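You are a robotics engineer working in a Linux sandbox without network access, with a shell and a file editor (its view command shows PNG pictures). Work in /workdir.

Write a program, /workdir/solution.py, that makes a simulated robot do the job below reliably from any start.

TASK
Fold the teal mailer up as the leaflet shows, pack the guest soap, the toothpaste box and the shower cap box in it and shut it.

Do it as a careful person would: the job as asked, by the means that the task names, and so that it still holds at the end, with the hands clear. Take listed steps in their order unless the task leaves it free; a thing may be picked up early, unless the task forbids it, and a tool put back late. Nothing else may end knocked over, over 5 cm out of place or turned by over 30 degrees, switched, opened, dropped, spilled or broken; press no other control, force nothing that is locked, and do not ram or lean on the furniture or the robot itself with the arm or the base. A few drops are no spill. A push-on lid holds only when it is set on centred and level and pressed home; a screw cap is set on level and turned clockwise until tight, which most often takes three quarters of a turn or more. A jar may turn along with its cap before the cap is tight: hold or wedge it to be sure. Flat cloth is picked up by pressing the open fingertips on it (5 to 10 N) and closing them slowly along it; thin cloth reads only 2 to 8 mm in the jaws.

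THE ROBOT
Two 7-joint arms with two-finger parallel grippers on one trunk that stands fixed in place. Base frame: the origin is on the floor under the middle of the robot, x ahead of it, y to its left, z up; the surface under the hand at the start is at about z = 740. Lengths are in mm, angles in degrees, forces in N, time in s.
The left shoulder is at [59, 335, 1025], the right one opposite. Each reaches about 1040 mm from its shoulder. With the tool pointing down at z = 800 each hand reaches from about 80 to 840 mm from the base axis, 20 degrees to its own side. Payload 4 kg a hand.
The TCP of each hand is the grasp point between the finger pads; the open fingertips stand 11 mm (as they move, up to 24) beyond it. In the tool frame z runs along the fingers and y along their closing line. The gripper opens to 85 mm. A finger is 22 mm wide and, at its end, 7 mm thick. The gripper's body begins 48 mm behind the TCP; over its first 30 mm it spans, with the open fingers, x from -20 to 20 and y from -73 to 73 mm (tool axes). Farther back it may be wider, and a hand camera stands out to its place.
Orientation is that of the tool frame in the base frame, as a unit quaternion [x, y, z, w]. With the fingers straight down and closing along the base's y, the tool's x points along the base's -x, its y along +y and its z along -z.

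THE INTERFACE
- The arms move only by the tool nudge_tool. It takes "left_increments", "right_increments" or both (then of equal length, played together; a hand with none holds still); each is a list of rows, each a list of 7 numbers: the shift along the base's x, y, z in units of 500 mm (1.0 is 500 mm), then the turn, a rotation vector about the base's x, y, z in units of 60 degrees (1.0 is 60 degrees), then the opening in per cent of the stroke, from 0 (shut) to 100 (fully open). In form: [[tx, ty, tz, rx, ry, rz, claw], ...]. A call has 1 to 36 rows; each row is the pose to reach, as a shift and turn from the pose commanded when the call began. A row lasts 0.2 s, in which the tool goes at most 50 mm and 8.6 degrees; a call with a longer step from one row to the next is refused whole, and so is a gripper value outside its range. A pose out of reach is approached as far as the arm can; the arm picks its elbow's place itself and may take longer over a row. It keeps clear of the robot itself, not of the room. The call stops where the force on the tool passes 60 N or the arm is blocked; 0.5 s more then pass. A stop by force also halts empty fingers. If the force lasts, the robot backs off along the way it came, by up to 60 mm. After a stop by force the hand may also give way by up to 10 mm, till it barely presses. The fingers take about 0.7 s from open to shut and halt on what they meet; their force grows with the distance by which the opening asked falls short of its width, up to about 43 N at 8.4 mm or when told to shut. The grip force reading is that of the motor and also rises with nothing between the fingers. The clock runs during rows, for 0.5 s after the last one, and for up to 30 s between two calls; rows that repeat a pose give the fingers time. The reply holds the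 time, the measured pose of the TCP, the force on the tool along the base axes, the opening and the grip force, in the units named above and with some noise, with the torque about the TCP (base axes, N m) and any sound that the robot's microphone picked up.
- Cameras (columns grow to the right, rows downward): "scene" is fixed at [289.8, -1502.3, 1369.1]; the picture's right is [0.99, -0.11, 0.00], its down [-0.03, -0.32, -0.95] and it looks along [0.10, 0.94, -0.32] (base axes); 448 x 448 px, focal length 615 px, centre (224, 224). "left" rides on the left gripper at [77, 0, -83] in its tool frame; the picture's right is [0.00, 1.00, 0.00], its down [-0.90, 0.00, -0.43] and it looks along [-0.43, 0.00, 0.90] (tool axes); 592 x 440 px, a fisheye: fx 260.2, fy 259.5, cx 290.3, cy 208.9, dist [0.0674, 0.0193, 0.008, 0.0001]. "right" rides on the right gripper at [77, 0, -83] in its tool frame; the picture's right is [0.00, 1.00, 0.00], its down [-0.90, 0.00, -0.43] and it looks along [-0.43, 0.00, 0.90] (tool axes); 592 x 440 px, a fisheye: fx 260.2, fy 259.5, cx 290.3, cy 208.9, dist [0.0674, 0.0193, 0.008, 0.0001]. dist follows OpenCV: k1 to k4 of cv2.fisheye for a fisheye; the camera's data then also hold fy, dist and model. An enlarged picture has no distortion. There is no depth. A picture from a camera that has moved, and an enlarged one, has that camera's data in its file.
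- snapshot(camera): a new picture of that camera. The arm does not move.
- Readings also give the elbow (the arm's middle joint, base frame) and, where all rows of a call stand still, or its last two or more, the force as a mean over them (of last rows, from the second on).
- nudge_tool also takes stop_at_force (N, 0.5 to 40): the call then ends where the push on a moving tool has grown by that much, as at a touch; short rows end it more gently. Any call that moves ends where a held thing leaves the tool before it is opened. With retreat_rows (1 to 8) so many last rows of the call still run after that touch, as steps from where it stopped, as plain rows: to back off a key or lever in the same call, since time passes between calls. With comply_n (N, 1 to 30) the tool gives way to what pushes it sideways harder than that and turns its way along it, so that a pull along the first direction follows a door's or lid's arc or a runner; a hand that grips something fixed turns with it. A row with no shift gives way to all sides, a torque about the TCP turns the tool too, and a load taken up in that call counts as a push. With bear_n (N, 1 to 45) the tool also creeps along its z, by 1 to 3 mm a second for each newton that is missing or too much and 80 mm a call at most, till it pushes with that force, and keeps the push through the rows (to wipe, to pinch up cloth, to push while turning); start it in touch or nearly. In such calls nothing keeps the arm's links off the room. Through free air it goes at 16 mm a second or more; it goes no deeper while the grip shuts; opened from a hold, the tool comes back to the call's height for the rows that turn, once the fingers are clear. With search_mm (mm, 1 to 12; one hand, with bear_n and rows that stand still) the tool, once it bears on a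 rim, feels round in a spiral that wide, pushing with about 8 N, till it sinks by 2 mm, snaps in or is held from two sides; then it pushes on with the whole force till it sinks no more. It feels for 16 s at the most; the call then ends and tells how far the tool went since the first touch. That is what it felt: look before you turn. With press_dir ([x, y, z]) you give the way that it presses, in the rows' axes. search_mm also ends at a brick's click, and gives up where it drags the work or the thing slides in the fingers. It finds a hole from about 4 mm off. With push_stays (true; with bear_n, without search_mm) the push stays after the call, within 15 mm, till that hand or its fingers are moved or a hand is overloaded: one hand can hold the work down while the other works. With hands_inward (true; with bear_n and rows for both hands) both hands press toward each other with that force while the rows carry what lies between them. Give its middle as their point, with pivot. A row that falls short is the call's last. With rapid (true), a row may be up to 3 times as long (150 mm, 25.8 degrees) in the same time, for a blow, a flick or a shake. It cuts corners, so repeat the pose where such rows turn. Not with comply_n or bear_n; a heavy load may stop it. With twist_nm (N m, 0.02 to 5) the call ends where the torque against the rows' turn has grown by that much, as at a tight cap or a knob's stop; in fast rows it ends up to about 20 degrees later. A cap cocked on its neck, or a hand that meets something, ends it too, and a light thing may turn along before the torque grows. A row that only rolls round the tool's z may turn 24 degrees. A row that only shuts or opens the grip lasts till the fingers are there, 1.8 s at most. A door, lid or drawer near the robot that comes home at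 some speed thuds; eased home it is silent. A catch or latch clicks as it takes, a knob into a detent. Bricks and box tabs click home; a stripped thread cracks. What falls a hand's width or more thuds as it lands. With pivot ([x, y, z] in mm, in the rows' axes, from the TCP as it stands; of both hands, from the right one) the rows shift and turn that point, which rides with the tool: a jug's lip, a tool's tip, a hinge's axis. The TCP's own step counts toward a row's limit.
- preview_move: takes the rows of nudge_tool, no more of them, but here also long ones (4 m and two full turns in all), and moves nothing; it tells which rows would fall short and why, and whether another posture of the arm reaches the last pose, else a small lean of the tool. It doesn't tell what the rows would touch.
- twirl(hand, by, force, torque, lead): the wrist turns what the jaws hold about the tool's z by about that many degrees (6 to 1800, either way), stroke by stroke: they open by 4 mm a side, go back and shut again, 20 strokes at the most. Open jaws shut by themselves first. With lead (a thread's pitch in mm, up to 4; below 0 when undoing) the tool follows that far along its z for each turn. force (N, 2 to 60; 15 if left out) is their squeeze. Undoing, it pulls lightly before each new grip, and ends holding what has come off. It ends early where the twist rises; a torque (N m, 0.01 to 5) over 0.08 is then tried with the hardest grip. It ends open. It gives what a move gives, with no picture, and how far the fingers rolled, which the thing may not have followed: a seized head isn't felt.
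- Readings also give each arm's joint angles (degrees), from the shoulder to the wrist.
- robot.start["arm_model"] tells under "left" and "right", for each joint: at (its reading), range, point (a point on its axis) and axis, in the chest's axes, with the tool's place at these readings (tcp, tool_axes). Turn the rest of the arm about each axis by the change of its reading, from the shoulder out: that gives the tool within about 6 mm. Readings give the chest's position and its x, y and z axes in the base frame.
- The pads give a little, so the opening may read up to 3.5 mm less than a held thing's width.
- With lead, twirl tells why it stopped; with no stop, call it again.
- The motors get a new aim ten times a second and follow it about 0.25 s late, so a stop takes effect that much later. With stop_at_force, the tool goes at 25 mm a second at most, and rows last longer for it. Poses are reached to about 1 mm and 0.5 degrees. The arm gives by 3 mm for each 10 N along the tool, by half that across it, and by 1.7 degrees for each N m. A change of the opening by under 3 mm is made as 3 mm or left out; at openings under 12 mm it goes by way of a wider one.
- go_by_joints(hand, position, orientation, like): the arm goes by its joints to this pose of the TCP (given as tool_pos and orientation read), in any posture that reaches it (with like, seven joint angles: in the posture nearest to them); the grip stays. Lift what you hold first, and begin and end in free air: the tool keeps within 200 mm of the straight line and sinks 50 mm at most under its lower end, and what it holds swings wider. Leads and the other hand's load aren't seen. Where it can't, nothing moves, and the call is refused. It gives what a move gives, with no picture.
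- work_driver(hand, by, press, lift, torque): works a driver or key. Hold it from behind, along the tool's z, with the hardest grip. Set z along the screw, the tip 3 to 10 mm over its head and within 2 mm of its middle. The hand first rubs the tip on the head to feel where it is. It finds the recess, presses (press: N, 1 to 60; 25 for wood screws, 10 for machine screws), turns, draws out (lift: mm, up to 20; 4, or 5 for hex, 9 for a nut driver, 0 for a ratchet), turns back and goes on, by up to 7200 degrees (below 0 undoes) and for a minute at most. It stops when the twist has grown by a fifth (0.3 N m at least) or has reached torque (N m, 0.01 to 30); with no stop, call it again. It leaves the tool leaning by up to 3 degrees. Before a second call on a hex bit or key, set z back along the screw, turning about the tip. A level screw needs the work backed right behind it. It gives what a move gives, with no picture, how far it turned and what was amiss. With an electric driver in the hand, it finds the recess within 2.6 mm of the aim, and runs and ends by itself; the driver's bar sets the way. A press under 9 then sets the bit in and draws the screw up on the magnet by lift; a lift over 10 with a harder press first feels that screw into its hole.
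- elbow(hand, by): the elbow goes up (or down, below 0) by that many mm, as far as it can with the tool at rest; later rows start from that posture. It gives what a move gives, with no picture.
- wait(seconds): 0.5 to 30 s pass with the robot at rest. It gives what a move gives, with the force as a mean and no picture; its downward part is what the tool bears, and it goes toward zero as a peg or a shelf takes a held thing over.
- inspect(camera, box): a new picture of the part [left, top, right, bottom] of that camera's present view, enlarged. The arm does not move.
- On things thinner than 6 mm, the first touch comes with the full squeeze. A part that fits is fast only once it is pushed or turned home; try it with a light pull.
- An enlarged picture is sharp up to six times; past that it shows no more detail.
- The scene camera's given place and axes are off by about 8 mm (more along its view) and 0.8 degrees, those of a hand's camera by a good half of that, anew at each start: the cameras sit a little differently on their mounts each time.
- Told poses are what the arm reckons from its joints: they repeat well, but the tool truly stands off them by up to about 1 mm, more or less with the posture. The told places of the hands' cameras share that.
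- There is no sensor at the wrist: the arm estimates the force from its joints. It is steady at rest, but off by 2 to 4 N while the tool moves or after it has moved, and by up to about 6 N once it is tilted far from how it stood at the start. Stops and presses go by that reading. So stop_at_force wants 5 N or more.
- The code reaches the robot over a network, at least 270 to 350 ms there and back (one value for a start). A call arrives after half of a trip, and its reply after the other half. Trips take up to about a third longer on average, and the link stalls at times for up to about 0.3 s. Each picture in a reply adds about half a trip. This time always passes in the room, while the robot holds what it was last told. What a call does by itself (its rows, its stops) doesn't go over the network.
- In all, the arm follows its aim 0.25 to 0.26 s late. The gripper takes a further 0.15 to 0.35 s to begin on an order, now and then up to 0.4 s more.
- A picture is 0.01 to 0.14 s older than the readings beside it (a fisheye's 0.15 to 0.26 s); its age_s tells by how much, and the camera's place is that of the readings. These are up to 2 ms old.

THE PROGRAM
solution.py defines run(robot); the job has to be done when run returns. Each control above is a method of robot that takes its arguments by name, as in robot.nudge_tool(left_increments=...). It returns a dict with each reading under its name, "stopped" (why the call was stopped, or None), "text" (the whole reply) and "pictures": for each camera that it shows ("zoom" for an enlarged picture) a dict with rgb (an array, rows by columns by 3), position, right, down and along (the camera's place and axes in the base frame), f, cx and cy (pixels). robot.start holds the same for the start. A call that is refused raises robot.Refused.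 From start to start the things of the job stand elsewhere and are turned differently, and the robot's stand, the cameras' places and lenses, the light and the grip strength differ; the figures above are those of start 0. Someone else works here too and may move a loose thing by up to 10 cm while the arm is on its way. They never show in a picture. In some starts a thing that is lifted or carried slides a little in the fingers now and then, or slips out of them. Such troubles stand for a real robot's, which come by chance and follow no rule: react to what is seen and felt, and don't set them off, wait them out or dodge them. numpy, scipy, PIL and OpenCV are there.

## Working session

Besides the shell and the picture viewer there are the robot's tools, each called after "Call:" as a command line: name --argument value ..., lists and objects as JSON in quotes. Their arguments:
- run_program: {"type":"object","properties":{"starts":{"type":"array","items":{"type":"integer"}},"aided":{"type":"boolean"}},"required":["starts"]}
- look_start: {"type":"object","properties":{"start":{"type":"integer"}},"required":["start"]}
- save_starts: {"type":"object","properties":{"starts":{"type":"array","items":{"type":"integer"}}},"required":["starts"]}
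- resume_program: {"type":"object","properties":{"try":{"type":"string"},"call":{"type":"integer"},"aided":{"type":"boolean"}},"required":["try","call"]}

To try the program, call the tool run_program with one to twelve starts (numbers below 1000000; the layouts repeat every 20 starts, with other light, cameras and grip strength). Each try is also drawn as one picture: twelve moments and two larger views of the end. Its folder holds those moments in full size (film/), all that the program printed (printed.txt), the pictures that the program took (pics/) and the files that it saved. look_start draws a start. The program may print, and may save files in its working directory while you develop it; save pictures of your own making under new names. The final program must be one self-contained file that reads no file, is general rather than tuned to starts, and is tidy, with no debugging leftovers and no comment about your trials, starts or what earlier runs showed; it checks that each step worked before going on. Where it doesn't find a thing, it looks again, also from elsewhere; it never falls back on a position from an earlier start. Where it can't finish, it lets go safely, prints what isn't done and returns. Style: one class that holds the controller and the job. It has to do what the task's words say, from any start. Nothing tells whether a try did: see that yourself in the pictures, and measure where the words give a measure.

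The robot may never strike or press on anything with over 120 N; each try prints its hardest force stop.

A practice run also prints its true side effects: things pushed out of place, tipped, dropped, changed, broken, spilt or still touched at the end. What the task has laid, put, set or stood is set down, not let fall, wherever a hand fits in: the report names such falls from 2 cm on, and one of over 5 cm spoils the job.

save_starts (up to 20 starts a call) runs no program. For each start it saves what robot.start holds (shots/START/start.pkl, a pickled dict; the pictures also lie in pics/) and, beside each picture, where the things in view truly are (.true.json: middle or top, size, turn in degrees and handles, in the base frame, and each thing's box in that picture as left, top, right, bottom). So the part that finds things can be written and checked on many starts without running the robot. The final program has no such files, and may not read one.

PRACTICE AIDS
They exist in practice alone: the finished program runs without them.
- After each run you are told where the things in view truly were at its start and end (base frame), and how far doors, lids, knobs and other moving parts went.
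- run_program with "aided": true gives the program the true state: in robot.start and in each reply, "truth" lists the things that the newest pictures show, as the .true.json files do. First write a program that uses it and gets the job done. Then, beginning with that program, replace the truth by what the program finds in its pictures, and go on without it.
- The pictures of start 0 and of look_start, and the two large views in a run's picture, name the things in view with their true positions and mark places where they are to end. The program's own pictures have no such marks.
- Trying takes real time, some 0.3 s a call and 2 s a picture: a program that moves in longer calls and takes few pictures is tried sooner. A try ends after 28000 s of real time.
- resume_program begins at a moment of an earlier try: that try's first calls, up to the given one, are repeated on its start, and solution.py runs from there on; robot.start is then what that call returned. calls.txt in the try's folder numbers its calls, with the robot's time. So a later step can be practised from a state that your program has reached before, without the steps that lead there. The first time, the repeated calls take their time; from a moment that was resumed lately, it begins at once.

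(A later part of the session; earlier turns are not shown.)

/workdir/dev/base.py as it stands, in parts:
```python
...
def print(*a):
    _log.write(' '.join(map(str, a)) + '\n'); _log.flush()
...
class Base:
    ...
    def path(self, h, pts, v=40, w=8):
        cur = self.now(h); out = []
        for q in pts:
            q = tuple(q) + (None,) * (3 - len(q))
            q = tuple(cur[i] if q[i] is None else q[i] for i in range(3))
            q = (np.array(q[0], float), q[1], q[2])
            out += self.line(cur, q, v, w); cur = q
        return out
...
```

View /workdir/pics/a.png

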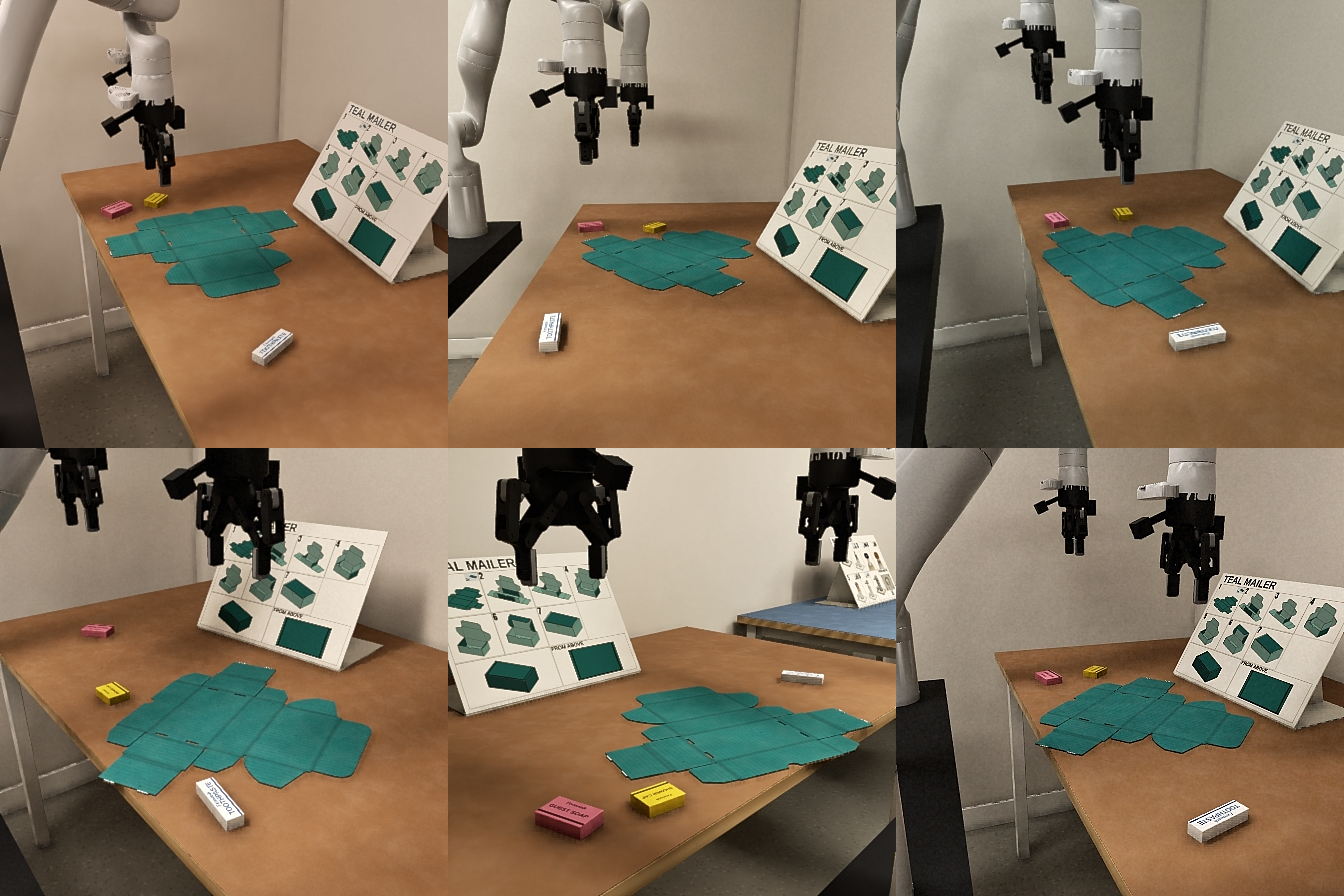

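```bash
cd /workdir; cat > dev/arm.py <<'E'
import numpy as np, pickle
from scipy.spatial.transform import Rotation as Rot
from scipy.optimize import least_squares
S=pickle.load(open('/workdir/shots/0/start.pkl','rb')); AM=S['arm_model']; CH=np.array(S['chest position'])
def rod(a,t):
    K=np.array([[0,-a[2],a[1]],[a[2],0,-a[0]],[-a[1],a[0],0]]); return np.eye(3)+np.sin(t)*K+(1-np.cos(t))*K@K
def fk(h,q):
    m=AM[h]; R=np.eye(3); t=np.zeros(3); P=[];Ax=[]
    for a,p,q0,qi in zip(m['axis'],m['point'],m['at'],q):
        a=np.array(a)/np.linalg.norm(a); p=np.array(p)
        P.append(R@p+t+CH); Ax.append(R@a)
        r=rod(a,np.radians(qi-q0)); t=t+R@(p-r@p); R=R@r
    return R@np.array(m['tcp'])+t+CH, R@np.array(m['tool_axes']).T, np.array(P), np.array(Ax)
def ik(h,p,R,q=None,it=60):
    m=AM[h]; lo,hi=np.array(m['range']).T; q=np.array(m['at'] if q is None else q,float)
    for k in range(it):
        p1,R1,P,Ax=fk(h,q)
        e=np.r_[(p-p1)/300,Rot.from_matrix(R@R1.T).as_rotvec()]
        J=np.r_[np.cross(Ax,p1-P).T/300,Ax.T]
        Ji=J.T@np.linalg.inv(J@J.T+1e-3*np.eye(6))
        g=np.zeros(7); g[:3]=np.cross(Ax[:3],P[3]-P[:3])[:,2]/400*.3
        x=(q-(lo+hi)/2)/((hi-lo)/2); g-=x**9*.4
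        dq=Ji@e+(np.eye(7)-Ji@J)@g*(k<it-10)
        dq*=min(1,.3/max(1e-9,abs(dq).max())); q=np.clip(q+np.degrees(dq),lo,hi)
    p1,R1,P,Ax=fk(h,q)
    return q,np.linalg.norm(p-p1),np.degrees(Rot.from_matrix(R@R1.T).magnitude()),P
E
python3 - <<'E'
import sys; sys.path.insert(0,'dev')
from arm import *
def Rz(a): return Rot.from_euler('z', a, degrees=True).as_matrix()
def Ry(a): return Rot.from_euler('y', a, degrees=True).as_matrix()
def Rx(a): return Rot.from_euler('x', a, degrees=True).as_matrix()
DOWN=np.diag([-1.,1,-1])
np.set_printoptions(precision=0,suppress=True,linewidth=200)
for name,L in [('vert',np.eye(3)),('right45',Rx(45)),('right60',Rx(60)),('robot40',Ry(-40)),('away30',Ry(30))]:
    print(name)
    for x in (200,300,400,500,600,700):
        row=''
        for y in (100,0,-100,-200,-300):
            q,e,er,P=ik('right',np.array([x,y,765.]),L@Rz(-90)@DOWN)
            row+=' | %3.0f %2.0f q4=%3.0f q6=%4.0f'%(e,er,q[3],q[5])
        print(x,row)
E
```

```text
vert
200  |   0  0 q4=105 q6=  33 |   0  0 q4=123 q6=  22 |   0  0 q4=139 q6=  10 |  91  8 q4=145 q6=  -2 | 181 17 q4=145 q6=  -4
300  |   0  0 q4= 97 q6=  38 |   0  0 q4=114 q6=  28 |   0  0 q4=128 q6=  18 |   0  0 q4=139 q6=  10 |   0  0 q4=144 q6=   6
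400  |   0  0 q4= 84 q6=  46 |   0  0 q4=101 q6=  36 |   0  0 q4=113 q6=  28 |   0  0 q4=122 q6=  22 |   0  0 q4=126 q6=  19
500  |   0  0 q4= 67 q6=  56 |   0  0 q4= 84 q6=  46 |   0  0 q4= 96 q6=  39 |   0  0 q4=104 q6=  34 |   0  0 q4=107 q6=  32
600  |   0  0 q4= 40 q6=  71 |   0  0 q4= 61 q6=  59 |   0  0 q4= 74 q6=  51 |   0  0 q4= 82 q6=  47 |   0  0 q4= 86 q6=  45
700  | 268 39 q4=  2 q6= 117 |   0  0 q4= 22 q6=  81 |   0  0 q4= 44 q6=  69 |   0  0 q4= 55 q6=  63 |   0  0 q4= 59 q6=  60
right45
200  |   0  0 q4=142 q6= -54 | 101 12 q4=145 q6= -65 | 174 19 q4=145 q6= -53 | 134 12 q4=145 q6= -11 |   0  0 q4=145 q6=  18
300  |   0  0 q4=130 q6= -34 |   0  0 q4=140 q6= -36 |   0  0 q4=144 q6= -18 |   0  0 q4=141 q6=   4 |   0  0 q4=132 q6=  26
400  |   0  0 q4=114 q6=  -7 |   0  0 q4=122 q6=  -4 |   0  0 q4=126 q6=   5 |   0  0 q4=124 q6=  22 |   0  0 q4=117 q6=  37
500  |   0  0 q4= 97 q6=  20 |   0  0 q4=104 q6=  26 |   0  0 q4=107 q6=  33 |   0  0 q4=106 q6=  41 |   0  0 q4= 99 q6=  50
600  |   0  0 q4= 76 q6=  41 |   0  0 q4= 83 q6=  45 |   0  0 q4= 86 q6=  49 |   0  0 q4= 84 q6=  55 |   0  0 q4= 78 q6=  63
700  |   0  0 q4= 47 q6=  55 |   0  0 q4= 56 q6=  58 |   0  0 q4= 59 q6=  62 |   0  0 q4= 57 q6=  68 |   0  0 q4= 50 q6=  77
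right60
200  |   5  1 q4=145 q6= -84 |  78 11 q4=145 q6= -83 | 108 12 q4=145 q6= -49 |  31  3 q4=145 q6=   6 |   0  0 q4=135 q6=  34
300  |   0  0 q4=133 q6= -64 |   0  0 q4=140 q6= -55 |   0  0 q4=140 q6=  -8 |   0  0 q4=134 q6=  16 |   0  0 q4=124 q6=  39
400  |   0  0 q4=116 q6= -14 |   0  0 q4=122 q6=  -4 |   0  0 q4=123 q6=  11 |   0  0 q4=119 q6=  31 |   0  0 q4=110 q6=  49
500  |   0  0 q4= 99 q6=  10 |   0  0 q4=104 q6=  26 |   0  0 q4=105 q6=  39 |   0  0 q4=101 q6=  50 |   0  0 q4= 93 q6=  62
600  |   0  0 q4= 78 q6=  51 |   0  0 q4= 83 q6=  55 |   0  0 q4= 84 q6=  59 |   0  0 q4= 80 q6=  66 |   0  0 q4= 71 q6=  75
700  |   0  0 q4= 50 q6=  60 |   0  0 q4= 56 q6=  65 |   0  0 q4= 56 q6=  70 |   0  0 q4= 52 q6=  78 |   0  0 q4= 40 q6=  87
robot40
200  |   0  0 q4=109 q6=  47 |   0  0 q4=128 q6=  43 |   5  1 q4=145 q6=  44 | 190 18 q4=145 q6= -22 | 324 30 q4=145 q6=   7
300  |   0  0 q4=110 q6=  41 |   0  0 q4=128 q6=  39 |  12  1 q4=145 q6=  49 | 183 21 q4=145 q6= -63 | 206 24 q4=145 q6=-117
400  |   0  0 q4=106 q6=  34 |   0  0 q4=125 q6=  -5 |   0  0 q4=141 q6= -34 |  88 10 q4=145 q6= -61 | 175 21 q4=145 q6= -81
500  |   0  0 q4= 97 q6=  24 |   0  0 q4=115 q6=  -5 |   0  0 q4=129 q6= -27 |   0  0 q4=139 q6= -44 |   0  0 q4=145 q6= -53
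600  |   0  0 q4= 85 q6=  23 |   0  0 q4=102 q6=  -0 |   0  0 q4=114 q6= -16 |   0  0 q4=123 q6= -28 |   0  0 q4=127 q6= -33
700  |   0  0 q4= 67 q6=  27 |   0  0 q4= 85 q6=   9 |   0  0 q4= 97 q6=  -4 |   0  0 q4=104 q6= -14 |   0  0 q4=108 q6= -18
away30
200  |   0  0 q4= 91 q6=  58 |   0  0 q4=108 q6=  50 |   0  0 q4=121 q6=  43 |   0  0 q4=130 q6=  37 |   0  0 q4=135 q6=  34
300  |   0  0 q4= 76 q6=  69 |   0  0 q4= 92 q6=  61 |   0  0 q4=105 q6=  56 |   0  0 q4=113 q6=  51 |   0  0 q4=117 q6=  49
400  |   0  0 q4= 54 q6=  83 |   0  0 q4= 73 q6=  74 |   0  0 q4= 85 q6=  69 |   0  0 q4= 93 q6=  65 |   0  0 q4= 97 q6=  63
500  |   0  0 q4=  7 q6= 111 |   0  0 q4= 45 q6=  91 |   0  0 q4= 60 q6=  84 |   0  0 q4= 69 q6=  80 |   0  0 q4= 73 q6=  78
600  | 297 24 q4=  2 q6= 117 | 151 15 q4=  2 q6= 117 |   0  0 q4= 11 q6= 113 |   0  0 q4= 32 q6= 102 |   0  0 q4= 38 q6=  99
700  | 473 33 q4=  2 q6= 117 | 383 27 q4=  2 q6= 117 | 305 21 q4=  2 q6= 117 | 246 16 q4=  2 q6= 117 | 214 15 q4=  2 q6= 117
```

View /workdir/runs/002_start4/top.png

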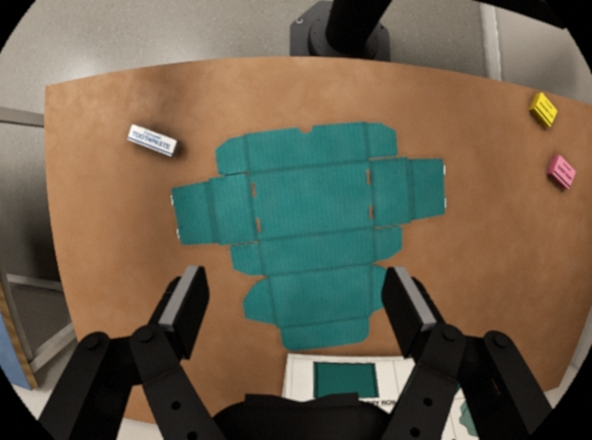

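```bash
cd /workdir; ls runs/*/g1.png; D=$(dirname $(ls runs/*/g1.png | tail -1)); python3 -c "
from PIL import Image
W=Image.new('RGB',(592*2,592*2))
for k,n in enumerate(['g0','g1','g2','h0']):
    W.paste(Image.open('$D/'+n+'.png'),(592*(k%2),592*(k//2)))
W.save('pics/a.png')
"
```

```text
runs/004_start16/g1.png
```

View /workdir/pics/a.png

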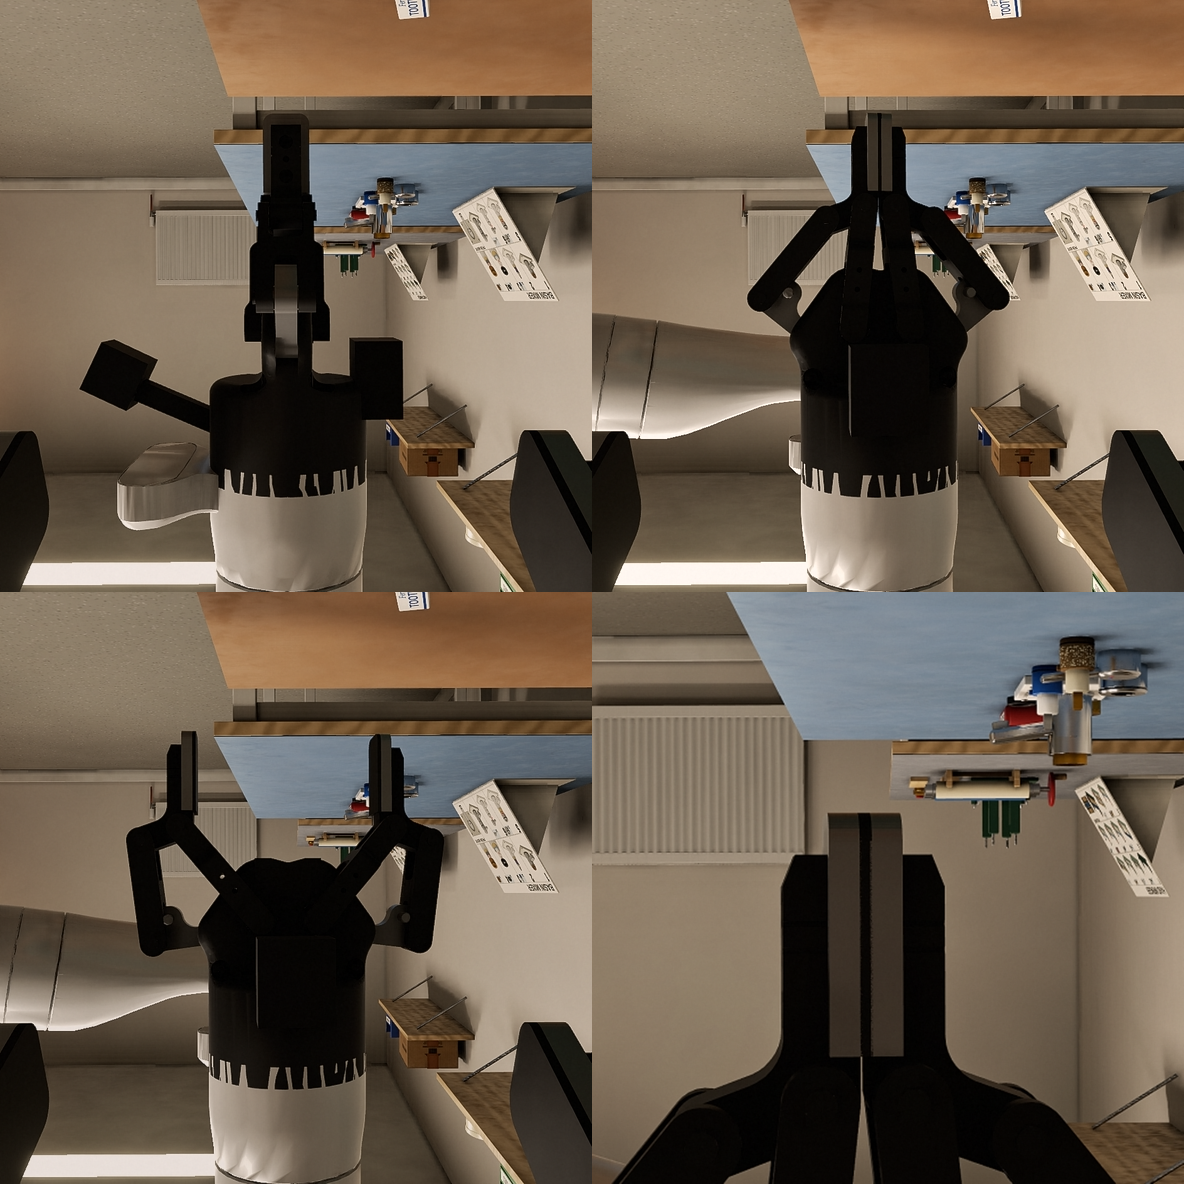

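```bash
cd /workdir; cat > dev/geo.py <<'E'
import numpy as np, cv2
from scipy.spatial.transform import Rotation as Rot
from scipy.spatial import cKDTree, ConvexHull
A=lambda *v: np.array(v,float)
def sind(a): return np.sin(np.radians(a))
def cosd(a): return np.cos(np.radians(a))
def rot(*v): return Rot.from_rotvec(np.ravel(v),degrees=True).as_matrix()
def sym(p): return p+[(-u,v) for u,v in p[::-1]]
PAN={'base':(None,(0,0),sym([(98.3,-54.5),(98.3,54.5)])),
 'front':('base',(0,-54.5),sym([(95,-54.5),(95,-117)])),
 'back':('base',(0,54.5),sym([(95,54.5),(95,117.6)])),
 'lid':('back',(0,117.6),sym([(87,117.6),(87,223.4)])),
 'flap':('lid',(0,223.4),sym([(83,223.4),(83,261),(77,277),(61,283)]))}
for s,n in((1,'R'),(-1,'L')):
    for k,par,h,p in[('fe','front',95,[(95,-57),(145,-57),(145,-99),(120,-113),(95,-115.5)]),('be','back',95,[(95,57),(145,57),(145,99),(120,113),(95,115.5)]),
      ('out','base',98.3,[(98.3,-56),(161.3,-56),(161.3,56),(98.3,56)]),('top','out'+n,161.3,[(161.3,-53),(168,-53),(168,53),(161.3,53)]),
      ('in','top'+n,168,[(168,-52),(229.5,-49),(229.5,49),(168,52)]),
      ('wing','lid',87,[(87,120.5),(100,123),(112,129),(125,140),(135,153),(142,165),(142,199),(87,218.5)])]:
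        PAN[k+n]=(par,(s*h,0),[(s*u,v) for u,v in p])
def frames(ang):
    F={}
    for n,(par,h,p) in PAN.items():
        if par is None: F[n]=(np.eye(3),A(0,0,1.4)); continue
        h=A(*h,0); d=h/np.linalg.norm(h); r=rot(np.cross(d,[0,0,1])*ang.get(n,ang.get(n[:-1],0)))
        R,t=F[par]; F[n]=(R@r,t+R@(h-r@h))
    return F
def on(ang,n,u,v,z=0):
    R,t=frames(ang)[n]; return R@A(u,v,z)+t
def ext(w): return np.sqrt(57.5**2-(w/2-5.7)**2)-33
def ori(cam,lu,lv): return rot(-lv,lu,0)@rot(0,0,cam)@np.diag([1.,-1,-1])
def parts(w):
    """convex parts in tool axes, origin at tip centre, h up = -z"""
    g=w/2; e=ext(w)-24.2; out=[]
    def prism(yh,x): return np.array([(s*x,y,-h) for y,h in yh for s in(1,-1)])
    k=w/85; ey=55+7*np.sin(k*np.pi/2); eh=88+10*k
    for s in(1,-1):
        pad=np.array([(a*x,y,-h) for x,h in[(6.5,0),(9.7,1.3),(11,4.5),(11,37.5)] for a in(1,-1) for y in(g,g+5.6)])
        fol=prism([(g+5,6.5),(g+11,6.5),(g+13,12),(g+30,47),(g+30,55),(g+2,50)],7.5)
        cou=prism([(g+22,45),(g+31,48),(ey+7,eh-3),(ey+3,eh+7),(ey-7,eh)],7.5)
        spr=np.r_[prism([(g+1,40),(g+14,40)],14),prism([(g*.7+3,62),(g*.7+17,62),(7,108+e),(20,108+e)],19.5)]
        for n,p in(('pad',pad),('fol',fol),('cou',cou),('spr',spr)): out.append((n+'+-'[s<0],p*[1,s,1]))
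    def box(x0,x1,y,h0,h1): return np.array([(x,b*y,-(h+e)) for x in(x0,x1) for b in(1,-1) for h in(h0,h1)])
    def cyl(r,h0,h1): return np.array([(r*cosd(a),r*sind(a),-(h+e)) for a in range(0,360,30) for h in(h0,h1)])
    out+=[('palm',prism([(-20,75+e),(20,75+e),(42,112+e),(-42,112+e)],15)),('body',cyl(37.5,125,170)),('wrist',cyl(45,170,340)),
      ('rear',box(-56,-31,18,108,147)),('cam',box(63,99,16,110,143)),('kin',box(37,82,45,160,200))]
    return out
_c={}
def cloud(w):
    w=round(w)
    if w not in _c:
        P=[];N=[]
        for n,p in parts(w):
            st=1.5 if n[:3] in('pad','fol') else 4 if n!='wrist' else 8
            q=[]
            for a,b,c in p[ConvexHull(p).simplices]:
                m=int(max(np.linalg.norm(b-a),np.linalg.norm(c-a),np.linalg.norm(c-b))/st)+1
                i,j=np.mgrid[:m+1,:m+1]; k=i+j<=m
                q.append(a+np.outer(i[k]/m,b-a)+np.outer(j[k]/m,c-a))
            q=np.concatenate(q); q=q[np.unique((q/st*1.3).round(),axis=0,return_index=True)[1]]
            P.append(q); N+=[n]*len(q)
        _c[w]=np.concatenate(P),np.array(N)
    return _c[w]
def place(q):
    P,N=cloud(q[6]); return P@ori(*q[3:6]).T+np.array(q[:3]),N
def pdist(P,poly):
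    poly=np.array(poly,float); a=poly; b=np.roll(poly,-1,0); e=b-a
    d=P[:,None,:2]-a; t=np.clip((d*e).sum(-1)/(e*e).sum(-1),0,1)
    r=np.linalg.norm(d-t[...,None]*e,axis=-1).min(1)
    cr=e[:,0]*d[...,1]-e[:,1]*d[...,0]; r[(cr>=0).all(1)|(cr<=0).all(1)]=0
    z=abs(P[:,2])-1.4
    return np.where(r>0,np.hypot(r,np.maximum(z,0)),z)
def check(q,ang,other=None,lim=8):
    P,N=place(q); out=[]
    for n,(R,t) in frames(ang).items():
        L=(P-t)@R; d=pdist(L,PAN[n][2]); i=d.argmin()
        if d[i]<lim: out.append('%s:%s %.1f@(%.0f,%.0f)%s'%(n,N[i],d[i],L[i,0],L[i,1],'x%d'%(d<0).sum() if d[i]<0 else ''))
    i=P[:,2].argmin()
    if P[i,2]<lim: out.append('table:%s %.1f'%(N[i],P[i,2]))
    if other is not None:
        Q,M=place(other); d,j=cKDTree(Q).query(P); i=d.argmin()
        if d[i]<60: out.append('other:%s-%s %.0f'%(N[i],M[j[i]],d[i]))
    return '  '.join(out)
def draw(qs,ang,az=-60,el=25,s=1.0,size=(440,400),c=(0,0,90)):
    r=A(-sind(az),cosd(az),0); f=A(cosd(az)*cosd(el),sind(az)*cosd(el),sind(el)); up=np.cross(f,r)
    img=np.full((size[1],size[0],3),235,np.uint8); Z=np.full(size[::-1],-1e9)
    yy,xx=np.mgrid[:size[1],:size[0]]
    def face(P,col,edge):
        P=P-c; p=np.c_[size[0]/2+s*P@r,size[1]/2-s*P@up]; z=P@f
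        n=np.cross(P[1]-P[0],P[2]-P[0]); n/=np.linalg.norm(n)+1e-9
        m=np.zeros(size[::-1],np.uint8); cv2.fillPoly(m,[p.round().astype(np.int32)],1)
        if edge: cv2.polylines(m,[p.round().astype(np.int32)],True,2)
        k=np.linalg.lstsq(np.c_[p,np.ones(len(p))],z,rcond=None)[0]
        y,x=np.nonzero(m); d=np.clip(k[0]*x+k[1]*y+k[2],z.min(),z.max()); v=d>Z[y,x]; y,x=y[v],x[v]
        Z[y,x]=d[v]; img[y,x]=np.where(m[y,x,None]==2,0,np.array(col)*(.55+.45*abs(n@A(.3,-.5,.81))))
    for n,(R,t) in frames(ang).items(): face(np.c_[PAN[n][2],np.zeros(len(PAN[n][2]))]@R.T+t,(190,200,40),1)
    for q in qs:
        for n,p in parts(q[6]):
            P=p@ori(*q[3:6]).T+np.array(q[:3])
            for t in ConvexHull(p).simplices: face(P[t],(60,60,230) if n[:3]=='pad' else (150,150,150),0)
    return img
def sheet(imgs,n=3,name='/workdir/pics/a.png'):
    imgs=list(imgs); imgs+=[imgs[0]*0]*(-len(imgs)%n)
    cv2.imwrite(name,np.vstack([np.hstack(imgs[i:i+n]) for i in range(0,len(imgs),n)]))
E
cat > /tmp/t.py <<'E'
import sys; sys.path.insert(0,'/workdir/dev')
from geo import *
im=[]
for a in (0,7,20,40,60,80,100,120,135):
    ang={'back':a}
    tip=on(ang,'flap',62,250,-12 if a<90 else -8)
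    q=(*tip,-180,55,10,0)
    hold=(-55,5,4,-0,-30,0,0) if a<=80 else (-185,0,4,0,-25,0,85)
    print(a,check(q,ang,hold),' || ',check(hold,ang))
    if a in(7,80,135): im.append(draw([q,hold],ang,s=.6))
sheet(im)
E
time python3 /tmp/t.py
```

```text
0 flap:pad+ -1.4@(60,254)x394  table:pad+ -18.6  ||  base:pad+ -1.4@(-60,3)x150  table:pad+ 0.3
7 flap:fol- -1.4@(64,244)x396  table:pad+ 5.3  ||  base:pad+ -1.4@(-60,3)x150  table:pad+ 0.3
20 flap:fol- -1.4@(67,244)x376  ||  base:pad+ -1.4@(-60,3)x150  table:pad+ 0.3
40 flap:pad- -1.4@(79,257)x319  ||  base:pad+ -1.4@(-60,3)x150  table:pad+ 0.3
60 flap:fol- -1.4@(73,263)x165  ||  base:pad+ -1.4@(-60,3)x150  table:pad+ 0.3
80 flap:fol- -1.4@(80,252)x118  ||  base:pad+ -1.4@(-60,3)x150  back:cou- 6.3@(-98,121)  lid:cou- 3.3@(-90,133)  beL:cou- 7.2@(-96,118)  wingL:cou- -0.9@(-102,129)x4  table:pad+ 0.3
100 flap:fol- -1.4@(67,263)x121  ||  inL:pad+ -1.3@(-191,-42)x118  table:pad+ 1.1
120 flap:fol- -1.4@(76,256)x97  ||  inL:pad+ -1.3@(-191,-42)x118  wingL:cam 3.9@(-141,202)  table:pad+ 1.1
135 flap:pad- -1.4@(72,250)x41  ||  inL:pad+ -1.3@(-191,-42)x118  table:pad+ 1.1
real	0m4.689s
user	0m4.356s
sys	0m0.449s
```

View /workdir/pics/a.png

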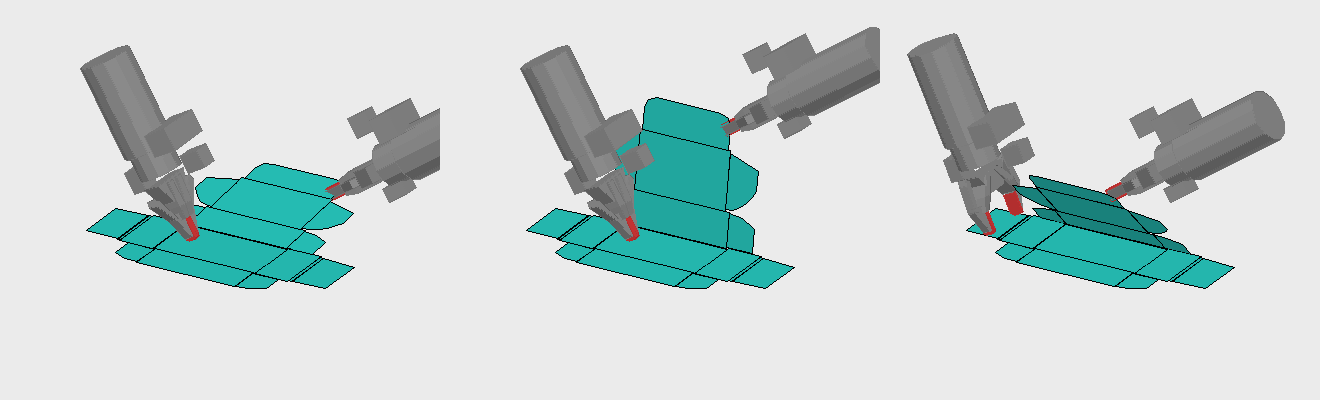

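```bash
cd /workdir; sed -i 's/def ori(cam,lu,lv): return rot(-lv,lu,0)@rot(0,0,cam)@/def ori(cam,lu,lv): return rot(-lv,lu,0)@rot(0,0,cam+90)@/' dev/geo.py
cat > dev/ctl.py <<'E'
import numpy as np, cv2, pickle, time
from scipy.spatial.transform import Rotation as Rot
from PIL import Image
_log = open('log.txt', 'w')
def print(*a):
    _log.write(' '.join(map(str, a)) + '\n'); _log.flush()
A = lambda *v: np.array(v, float)
def sind(a): return np.sin(np.radians(a))
def cosd(a): return np.cos(np.radians(a))
def rot(*v): return Rot.from_rotvec(np.ravel(v), degrees=True).as_matrix()
def fmt(v, d=0): return '(' + ','.join('%.*f' % (d, x) for x in v) + ')'
def ext(w): return np.sqrt(57.5**2-(w/2-5.7)**2)-33
def ori(h, lu, lv): return rot(-lv, lu, 0) @ rot(0, 0, h+90) @ np.diag([1., -1, -1])
B = rot(0, 0, -90); Z0 = A(0, 0, 740)
R, L = 1, -1
NAME = {R: 'right', L: 'left'}
def sym(p): return p+[(-u,v) for u,v in p[::-1]]
PAN={'base':(None,(0,0),sym([(98.3,-54.5),(98.3,54.5)])),
 'front':('base',(0,-54.5),sym([(95,-54.5),(95,-117)])),
 'back':('base',(0,54.5),sym([(95,54.5),(95,117.6)])),
 'lid':('back',(0,117.6),sym([(87,117.6),(87,223.4)])),
 'flap':('lid',(0,223.4),sym([(83,223.4),(83,261),(77,277),(61,283)]))}
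for s,n in((1,'R'),(-1,'L')):
    for k,par,h,p in[('fe','front',95,[(95,-57),(145,-57),(145,-99),(120,-113),(95,-115.5)]),('be','back',95,[(95,57),(145,57),(145,99),(120,113),(95,115.5)]),
      ('out','base',98.3,[(98.3,-56),(161.3,-56),(161.3,56),(98.3,56)]),('top','out'+n,161.3,[(161.3,-53),(168,-53),(168,53),(161.3,53)]),
      ('in','top'+n,168,[(168,-52),(229.5,-49),(229.5,49),(168,52)]),
      ('wing','lid',87,[(87,120.5),(100,123),(112,129),(125,140),(135,153),(142,165),(142,199),(87,218.5)])]:
        PAN[k+n]=(par,(s*h,0),[(s*u,v) for u,v in p])
def frames(ang):
    F={}
    for n,(par,h,p) in PAN.items():
        if par is None: F[n]=(np.eye(3),A(0,0,1.4)); continue
        h=A(*h,0); d=h/np.linalg.norm(h); r=rot(np.cross(d,[0,0,1])*ang.get(n,ang.get(n[:-1],0)))
        Q,t=F[par]; F[n]=(Q@r,t+Q@(h-r@h))
    return F
def on(ang,n,u,v,z=0):
    Q,t=frames(ang)[n]; return Q@A(u,v,z)+t

class Ctl:
    def __init__(self, robot):
        self.r = robot; self.s = robot.start; self.T = {}
        self.F = A(0, 0, 0); self.rows = []; self.sent = {}; self.aim = {}
        for h in (R, L):
            q = self.measured(h)
            if q[6] < 5 or self.s[NAME[h]+'_grip_force'] > 15: 
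                q[:3] += (ext(0)-ext(q[6]))*ori(*q[3:6])[:, 2]; q[6] = 0
            self.sent[h] = self.aim[h] = q
    def measured(self, h, gap=None):
        Q = B.T @ Rot.from_quat(self.s[NAME[h]+'_orientation']).as_matrix()
        gap = min(85, self.s[NAME[h]+'_width']) if gap is None else gap
        up = -Q[:, 2]; r = np.hypot(*up[:2]); lean = up[:2]/(r+1e-9)*np.degrees(np.arctan2(r, up[2]))
        x = rot(-lean[1], lean[0], 0).T @ Q[:, 0]
        hd = np.degrees(np.arctan2(x[1], x[0])) - 90
        ref = self.sent[h][3] if h in self.sent else 35*h
        hd = (hd - ref + 180) % 360 - 180 + ref
        return np.r_[B.T @ (self.s[NAME[h]+'_tool_pos'] - Z0) + ext(gap)*Q[:, 2], hd, lean, gap]
    def tcp(self, q):
        Q = ori(*q[3:6]); return q[:3] - ext(q[6])*Q[:, 2], Q
    def W(self, h, q):
        q = np.array(q, float) * [h, 1, 1, h, h, 1, 1]; M = rot(0, 0, self.F[2])[:2, :2]
        return np.r_[M @ q[:2] + self.F[:2], q[2], q[3]+self.F[2], M @ q[4:6], q[6]]
    def M(self, h, q):
        M = rot(0, 0, -self.F[2])[:2, :2]
        return np.r_[M @ (q[:2]-self.F[:2]), q[2], q[3]-self.F[2], M @ q[4:6], q[6]] * [h, 1, 1, h, h, 1, 1]
    def pose(self, h, p=None, hd=None, lean=None, gap=None, by=None, z=None):
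        q = self.M(h, self.aim[h])
        if p is not None: q[:3] = p
        if z is not None: q[2] = z
        if by is not None: q[:3] += by
        if hd is not None: q[3] = hd
        if lean is not None: q[4:6] = lean
        if gap is not None: q[6] = gap
        return self.W(h, q)
    def to(self, h, *a, v=200, **k): self.both({h: self.pose(h, *a, **k)}, v)
    def both(self, goal, v=200):
        n = 1
        for h, q in goal.items():
            d = q - self.aim[h]
            n = max(n, np.linalg.norm(d[:3])/(v*.2))
        n = int(np.ceil(n))
        while True:
            rows = [{h: np.r_[(self.aim[h] + (goal.get(h, self.aim[h])-self.aim[h])*k/n)] for h in (R, L)} for k in range(n+1)]
            ok = True
            for h in goal:
                T = [self.tcp(r[h]) for r in rows]
                for (p, P), (q, Q) in zip(T, T[1:]):
                    if np.linalg.norm(q-p) > 48 or np.degrees(Rot.from_matrix(Q@P.T).magnitude()) > 8.2: ok = False
            if ok: break
            n += 1
        self.rows += rows[1:]; self.aim = dict(rows[-1])
    def dwell(self, t): self.rows += [dict(self.aim)]*int(round(t/.2))
    def grip(self, h, gap):
        q = self.aim[h].copy(); q[:3] += (ext(gap)-ext(q[6]))*ori(*q[3:6])[:, 2]; q[6] = gap
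        self.aim = {**self.aim, h: q}; self.rows.append(dict(self.aim))
    def send(self, tag=None, **kw):
        ok = True
        while self.rows:
            rows = self.rows[:36]
            hands = [h for h in (R, L) if any(abs(r[h]-self.sent[h]).max() > 1e-6 for r in rows)]
            if not hands:
                self.s = self.r.wait(seconds=max(.5, .2*len(rows))); self.rows = self.rows[36:]; continue
            args = {}
            for h in hands:
                p0, Q0 = self.tcp(self.sent[h]); out = []
                for r in rows:
                    p, Q = self.tcp(r[h]); w = Rot.from_matrix(Q@Q0.T).as_rotvec(degrees=True)
                    if np.linalg.norm(w) > 120: break
                    out.append([float(x) for x in np.r_[B@(p-p0)/500, B@w/60, np.clip(r[h][6]/.85, 0, 100)]])
                args[NAME[h]+'_increments'] = out
            n = min(map(len, args.values())); rows = rows[:n]
            self.s = self.r.nudge_tool(**{k: a[:n] for k, a in args.items()}, **kw)
            why = self.s['stopped']; self.sent = dict(rows[-1]); rest = self.rows[n:]
            for l in self.s['text'].split('\n'):
                if 'sound' in l or 'heard' in l: print('  ', l[:150])
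            for h in hands:
                if NAME[h]+' hand out of reach' in self.s['text']:
                    print('  SHORT', [l[:200] for l in self.s['text'].split('\n') if 'out of reach' in l], self.s[NAME[h]+'_joint angles']); why = why or 'short'
            if why:
                print('  stopped:', why[:110])
                k = int(why.split('row ')[1].split()[0].strip(':'))-1 if 'row ' in why else n-1
                self.sent = dict(rows[k])
                for h in hands:
                    if why != 'short' or NAME[h]+' hand out of reach' in self.s['text']: self.sent[h] = self.measured(h, rows[k][h][6])
                rest = self.rows[k:]; self.rows = []; self.aim = dict(self.sent)
                if 'left the tool' in why or why == 'short' and len(rest) > 1:
                    if why == 'short': rest = rest[1:]
                    self.both(rest[0], 100); self.rows += rest[1:]; self.aim = dict(rest[-1])
                else: ok = False
            else: self.rows = rest
        if tag is not None: self.say(tag)
        return ok
    def force(self, h): return rot(0, 0, -self.F[2]) @ B.T @ self.s[NAME[h]+'_wrist_force'] * [h, 1, 1]
    def keep(self, name, pic):
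        Image.fromarray(np.asarray(pic['rgb']).astype(np.uint8)).save(name + '.png')
        pickle.dump(dict(pic, truth=self.truth(), state={k: v for k, v in self.s.items() if k != 'pictures'}), open(name + '.pkl', 'wb'))
    def snap(self, cam, name=None):
        self.send(); s = self.r.snapshot(camera=cam); self.truth(s)
        if name: self.keep(name, s['pictures'][cam])
        return s['pictures'][cam]
    def zoom(self, cam, box, name=None):
        self.send(); s = self.r.inspect(camera=cam, box=[int(b) for b in box]); self.truth(s)
        if name: self.keep(name, s['pictures']['zoom'])
        return s['pictures']['zoom']
    def view(self, name, r=200, at=(0, 0, 70)):
        pic = self.scene = getattr(self, 'scene', None) or self.r.start['pictures'].get('scene') or self.snap('scene')
        d = B @ self.W(R, [*at, 0, 0, 0, 0])[:3] + Z0 - pic['position']; z = d @ pic['along']
        x, y, k = pic['cx']+pic['f']*(d@pic['right'])/z, pic['cy']+pic['f']*(d@pic['down'])/z, pic['f']*r/z
        self.zoom('scene', np.clip([x-k, y-k, x+k, y+k], 0, 448), name)
    def truth(self, s=None):
        if s is None:
            for t in self.T.values(): t['old'] = True
        for t in (s or self.s).get('truth') or []: self.T[t['name']] = dict(t)
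        return self.T
    def frame(self):
        self.send(); m = self.truth()['teal mailer']
        self.F = A(-m['centre'][1], m['centre'][0], (m['yaw']+90+180) % 360-180)
    def say(self, tag=''):
        T = self.truth(); out = '%s t=%.0f' % (tag, self.s['time'])
        for h in (L, R):
            out += ' %s%s F%s w%.0f' % (NAME[h][0].upper(), fmt(self.M(h, self.measured(h))[:3]), fmt(self.force(h)), self.s[NAME[h]+'_width'])
        if 'teal mailer' in T:
            m = T['teal mailer']
            out += ' M%s%s t%s |' % ('?' if m.get('old') else '', fmt([-m['centre'][1], m['centre'][0], m['centre'][2]-741, m['yaw']+90]), m['tilt'])
            for n in sorted(T):
                if 'now' in T[n] and abs(T[n]['now']) > .5 and not T[n].get('old'):
                    out += ' %s=%.0f' % (''.join(w[0] for w in n.split()[2:]), T[n]['now'])
        print(out)
E
cat > dev/s1.py <<'E'
def drag(b, goal):
    for k in range(2):
        b.frame(); F = b.F.copy()
        b.to(L, (0, 0, 40), hd=0, lean=(0, 0), gap=85); b.to(L, z=12); b.dwell(.2); b.to(L, z=-4, v=40)
        n = int(max(np.linalg.norm(goal[:2]-F[:2])/(14 if k == 0 else 6), abs(goal[2]-F[2])/5))+1
        for i in range(1, n+1):
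            b.F = F+(goal-F)*i/n; b.to(L, (0, 0, -4), hd=0)
        b.dwell(.4); b.to(L, z=30); b.send('drag')
    b.frame()
def backwall(b):
    hk = dict(hd=90, lean=(55, 10), gap=0)
    b.both({L: b.pose(L, (0, -104, 14)), R: b.pose(R, (112, 254, 60), **hk)}); b.to(R, z=12)
    b.to(L, z=-4, v=30); b.send('seesaw'); b.view('v_seesaw', 260, (0, 80, 60))
    b.to(R, (62, 254, 12), v=100); b.send('under')
    b.to(L, z=6, v=25); b.to(L, z=25); b.send('rest')
    b.to(L, (55, 0, 25), hd=90, lean=(30, -8), gap=0); b.to(L, z=10); b.dwell(.2); b.to(L, z=-4, v=40); b.send('hold')
    def hook(a, u=62, v=254): return on({'back': a}, 'flap', u, v, -np.interp(a, [0, 90], [24, 8]))
    for a in range(15, 76, 10): b.to(R, hook(a))
    b.send('a75')
    for a in range(65, 24, -10): b.to(R, hook(a))
    b.send('a25')
    b.to(L, z=25); b.to(L, (190, 0, 25), lean=(32, 0), gap=70); b.dwell(.4); b.to(L, z=10); b.dwell(.2); b.to(L, z=-8, v=40); b.send('hold2'); b.frame()
    for a in range(35, 126, 10): b.to(R, hook(a))
    b.send('a125')
    for a in (130, 134, 138, 142): b.to(R, hook(a)); b.send('a%d' % a)
    b.view('v_over', 260)
    b.dwell(3)
    for a in range(130, 59, -10): b.to(R, hook(a))
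    b.send('rel')
def run(robot):
    b = Ctl(robot); b.say()
    b.both({R: A(300, 450, 250, 90, 0, 0, 0), L: A(-50, 500, 200, 0, 0, 0, 85)}); b.send('ready')
    drag(b, A(50, 378+80, 0))
    backwall(b)
E
cat dev/ctl.py dev/s1.py > solution.py
```

```text
(no output)
```

Call:
run_program --starts '[16]' --aided true

```text
start 16: the program ran to its end; ended at 49 s after 19 calls; force stops 0; side effects: guest box left inner is still touched; picture: runs/017_start16/film.png
truly, at the start (base frame, mm): teal mailer middle [564.0, -80.0, 741.0], turned -85.0 degrees; guest soap middle [512.0, 222.0, 749.0], turned 129.0 degrees; teal mailer inside top [568.0, -79.0, 743.0], turned -85.0 degrees; toothpaste box middle [547.0, -421.0, 749.0], turned 103.0 degrees; shower cap box middle [728.0, 238.0, 748.0], turned 96.0 degrees; teal mailer right front ear middle [489.0, -205.0, 741.0], turned to -0.0 degrees (shut 90.0, open 0.0); teal mailer right outer wall middle [574.0, -209.0, 741.0], turned to -0.0 degrees (shut 90.0, open 0.0); teal mailer right wall top middle [577.0, -244.0, 741.0], turned to 0.0 degrees (shut 90.0, open 0.0); teal mailer front wall middle [478.0, -86.0, 741.0], turned to 0.0 degrees (shut 90.0, open 0.0); teal mailer right inner wall middle [580.0, -278.0, 741.0], turned to 0.0 degrees (shut 90.0, open 0.0); teal mailer right back ear middle [658.0, -191.0, 741.0], turned to 0.0 degrees (shut 90.0, open 0.0); teal mailer left inner wall middle [548.0, 119.0, 741.0], turned to 0.0 degrees (shut 90.0, open 0.0); teal mailer back wall middle [650.0, -73.0, 741.0], turned to -0.0 degrees (shut 90.0, open 0.0); teal mailer left wall top middle [551.0, 85.0, 741.0], turned to 0.0 degrees (shut 90.0, open 0.0); teal mailer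 left outer wall middle [554.0, 50.0, 741.0], turned to -0.0 degrees (shut 90.0, open 0.0); teal mailer left front ear middle [470.0, 32.0, 741.0], turned to -0.0 degrees (shut 90.0, open 0.0)
truly, at the end (base frame, mm): teal mailer middle [463.0, -53.0, 742.0], turned -90.0 degrees; guest soap middle [512.0, 222.0, 749.0], turned 129.0 degrees; teal mailer inside top [467.0, -53.0, 743.0], turned -90.0 degrees; toothpaste box middle [547.0, -421.0, 749.0], turned 103.0 degrees; shower cap box middle [728.0, 238.0, 748.0], turned 96.0 degrees; teal mailer left inner wall middle [463.0, 146.0, 741.0], turned to 0.2 degrees (shut 90.0, open 0.0); teal mailer left wall top middle [463.0, 112.0, 741.0], turned to -0.2 degrees (shut 90.0, open 0.0); teal mailer left outer wall middle [463.0, 77.0, 742.0], turned to -0.0 degrees (shut 90.0, open 0.0); teal mailer left back ear middle [547.0, 66.0, 742.0], turned to 0.1 degrees (shut 90.0, open 0.0); teal mailer left front ear middle [378.0, 66.0, 742.0], turned to 0.0 degrees (shut 90.0, open 0.0); teal mailer right lid wing middle [633.0, -163.0, 742.0], turned to 0.0 degrees (shut 90.0, open 0.0); teal mailer left lid wing middle [633.0, 57.0, 742.0], turned to 0.0 degrees (shut 90.0, open 0.0); teal mailer lid middle [633.0, -53.0, 742.0], turned to 0.0 degrees (shut 90.0, open 0.0); teal mailer right back ear middle [547.0, -172.0, 742.0], turned to 0.1 degrees (shut 90.0, open 0.0); teal mailer tuck flap middle [714.0, -53.0, 742.0], turned to 0.0 degrees (shut 90.0, open 0.0); teal mailer back wall middle [549.0, -53.0, 742.0], turned to -0.0 degrees (shut 90.0, open 0.0)
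truly, parts that move: teal mailer right front ear turns from 90 (shut) to 0 (open) degrees: -0 at the start, -0 to 0.1 on the way, 0.1 at the end; teal mailer right outer wall turns from 90 (shut) to 0 (open) degrees: -0 at the start, -0 to -0 on the way, 0 at the end; teal mailer right wall top turns from 90 (shut) to 0 (open) degrees: 0 at the start, 0 to 0 on the way, -0 at the end; teal mailer front wall turns from 90 (shut) to 0 (open) degrees: 0 at the start, -1.5 to 0.3 on the way, 0.3 at the end; teal mailer right inner wall turns from 90 (shut) to 0 (open) degrees: 0 at the start, 0 to 0 on the way, -0 at the end; teal mailer right back ear turns from 90 (shut) to 0 (open) degrees: 0 at the start, 0 to 0.1 on the way, 0.1 at the end; teal mailer left inner wall turns from 90 (shut) to 0 (open) degrees: 0 at the start, 0 to 0.2 on the way, 0.2 at the end; teal mailer back wall turns from 90 (shut) to 0 (open) degrees: -0 at the start, -0 to -0 on the way, -0 at the end
```

```bash
cd /workdir; cat $(dev/last)/log.txt
```

```text
 t=0 L(202,504,268) F(-0,0,0) w85 R(193,508,226) F(0,0,0) w85 M(80,564,0,5) t0 |
ready t=6 L(49,501,200) F(-0,-2,0) w85 R(300,450,250) F(-1,0,-0) w0 M(80,564,0,5) t0 |
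drag t=11 L(-0,0,30) F(-3,-1,-0) w85 R(250,-8,250) F(-0,0,-1) w0 M(61,477,1,-1) t0 |
drag t=15 L(-0,0,30) F(-1,-2,-0) w85 R(250,-8,250) F(-0,0,-1) w0 M(54,462,1,0) t0 |
seesaw t=18 L(-1,-104,2) F(2,-5,12) w86 R(112,254,12) F(-0,0,-0) w0 M(54,462,1,0) t0 | fw=-2
under t=21 L(-1,-104,2) F(2,-5,12) w86 R(61,253,13) F(-2,-1,1) w0 M(53,462,1,0) t0 | fw=-1
rest t=22 L(0,-104,25) F(-1,-2,-1) w85 R(62,254,13) F(-2,-2,1) w0 M(53,463,1,0) t0 | fw=-1
hold t=26 L(55,1,8) F(4,-7,24) w0 R(62,254,13) F(-1,-0,1) w0 M(53,463,0,0) t0 |
a75 t=29 L(55,1,8) F(4,-7,25) w0 R(61,117,191) F(0,0,-2) w0 M(53,463,0,0) t0 |
a25 t=32 L(55,1,8) F(4,-7,25) w0 R(63,244,69) F(-0,-0,-1) w0 M(53,463,0,0) t0 |
hold2 t=36 L(190,1,8) F(4,-6,35) w72 R(62,243,69) F(0,0,-1) w0 M(53,463,1,0) t0 |
a125 t=38 L(189,0,8) F(5,-5,35) w72 R(63,-53,169) F(-0,1,-1) w0 M(53,463,1,0) t0 |
a130 t=40 L(189,0,8) F(5,-5,35) w72 R(62,-68,159) F(-1,-0,0) w0 M(53,463,1,0) t0 |
a134 t=41 L(189,0,8) F(4,-5,35) w72 R(62,-78,151) F(0,-1,0) w0 M(53,463,1,0) t0 |
a138 t=42 L(189,0,8) F(4,-5,35) w72 R(63,-88,142) F(0,-1,0) w0 M(53,463,1,0) t0 |
a142 t=43 L(189,0,8) F(5,-5,35) w72 R(63,-98,131) F(0,0,-0) w0 M(53,463,1,0) t0 |
rel t=49 L(189,0,8) F(4,-5,35) w72 R(62,165,167) F(-0,-2,-0) w0 M(53,463,1,0) t0 |
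```

View /workdir/runs/017_start16/v_seesaw.png

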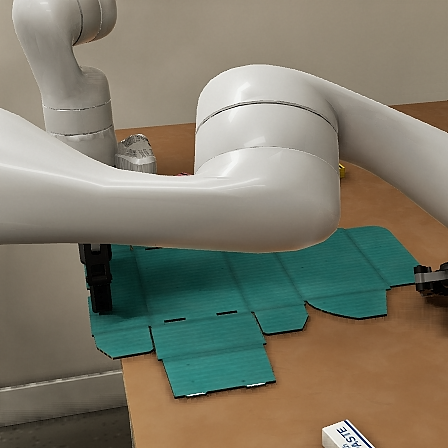

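```bash
cd /workdir; sed -i 's/378+80/365+76/' dev/s1.py; python3 - <<'E'
s=open('dev/ctl.py').read()
s=s.replace("""out += ' %s%s F%s w%.0f' % (NAME[h][0].upper(), fmt(self.M(h, self.measured(h))[:3]), fmt(self.force(h)), self.s[NAME[h]+'_width'])""",
"""out += ' %s%s F%s w%.0f' % (NAME[h][0].upper(), fmt(self.M(h, self.measured(h))[:3]), fmt(self.force(h)), self.s[NAME[h]+'_width'])
            q = np.array(self.s[NAME[h]+'_joint angles'])
            if self.s[NAME[h]+'_elbow'][2] < 1150 or (abs(q) > A(168, 120, 168, 143, 168, 112, 168)).any(): out += ' e%.0f q%s' % (self.s[NAME[h]+'_elbow'][2], fmt(q))""")
open('dev/ctl.py','w').write(s)
E
cat dev/ctl.py dev/s1.py > solution.py
```

```text
(no output)
```

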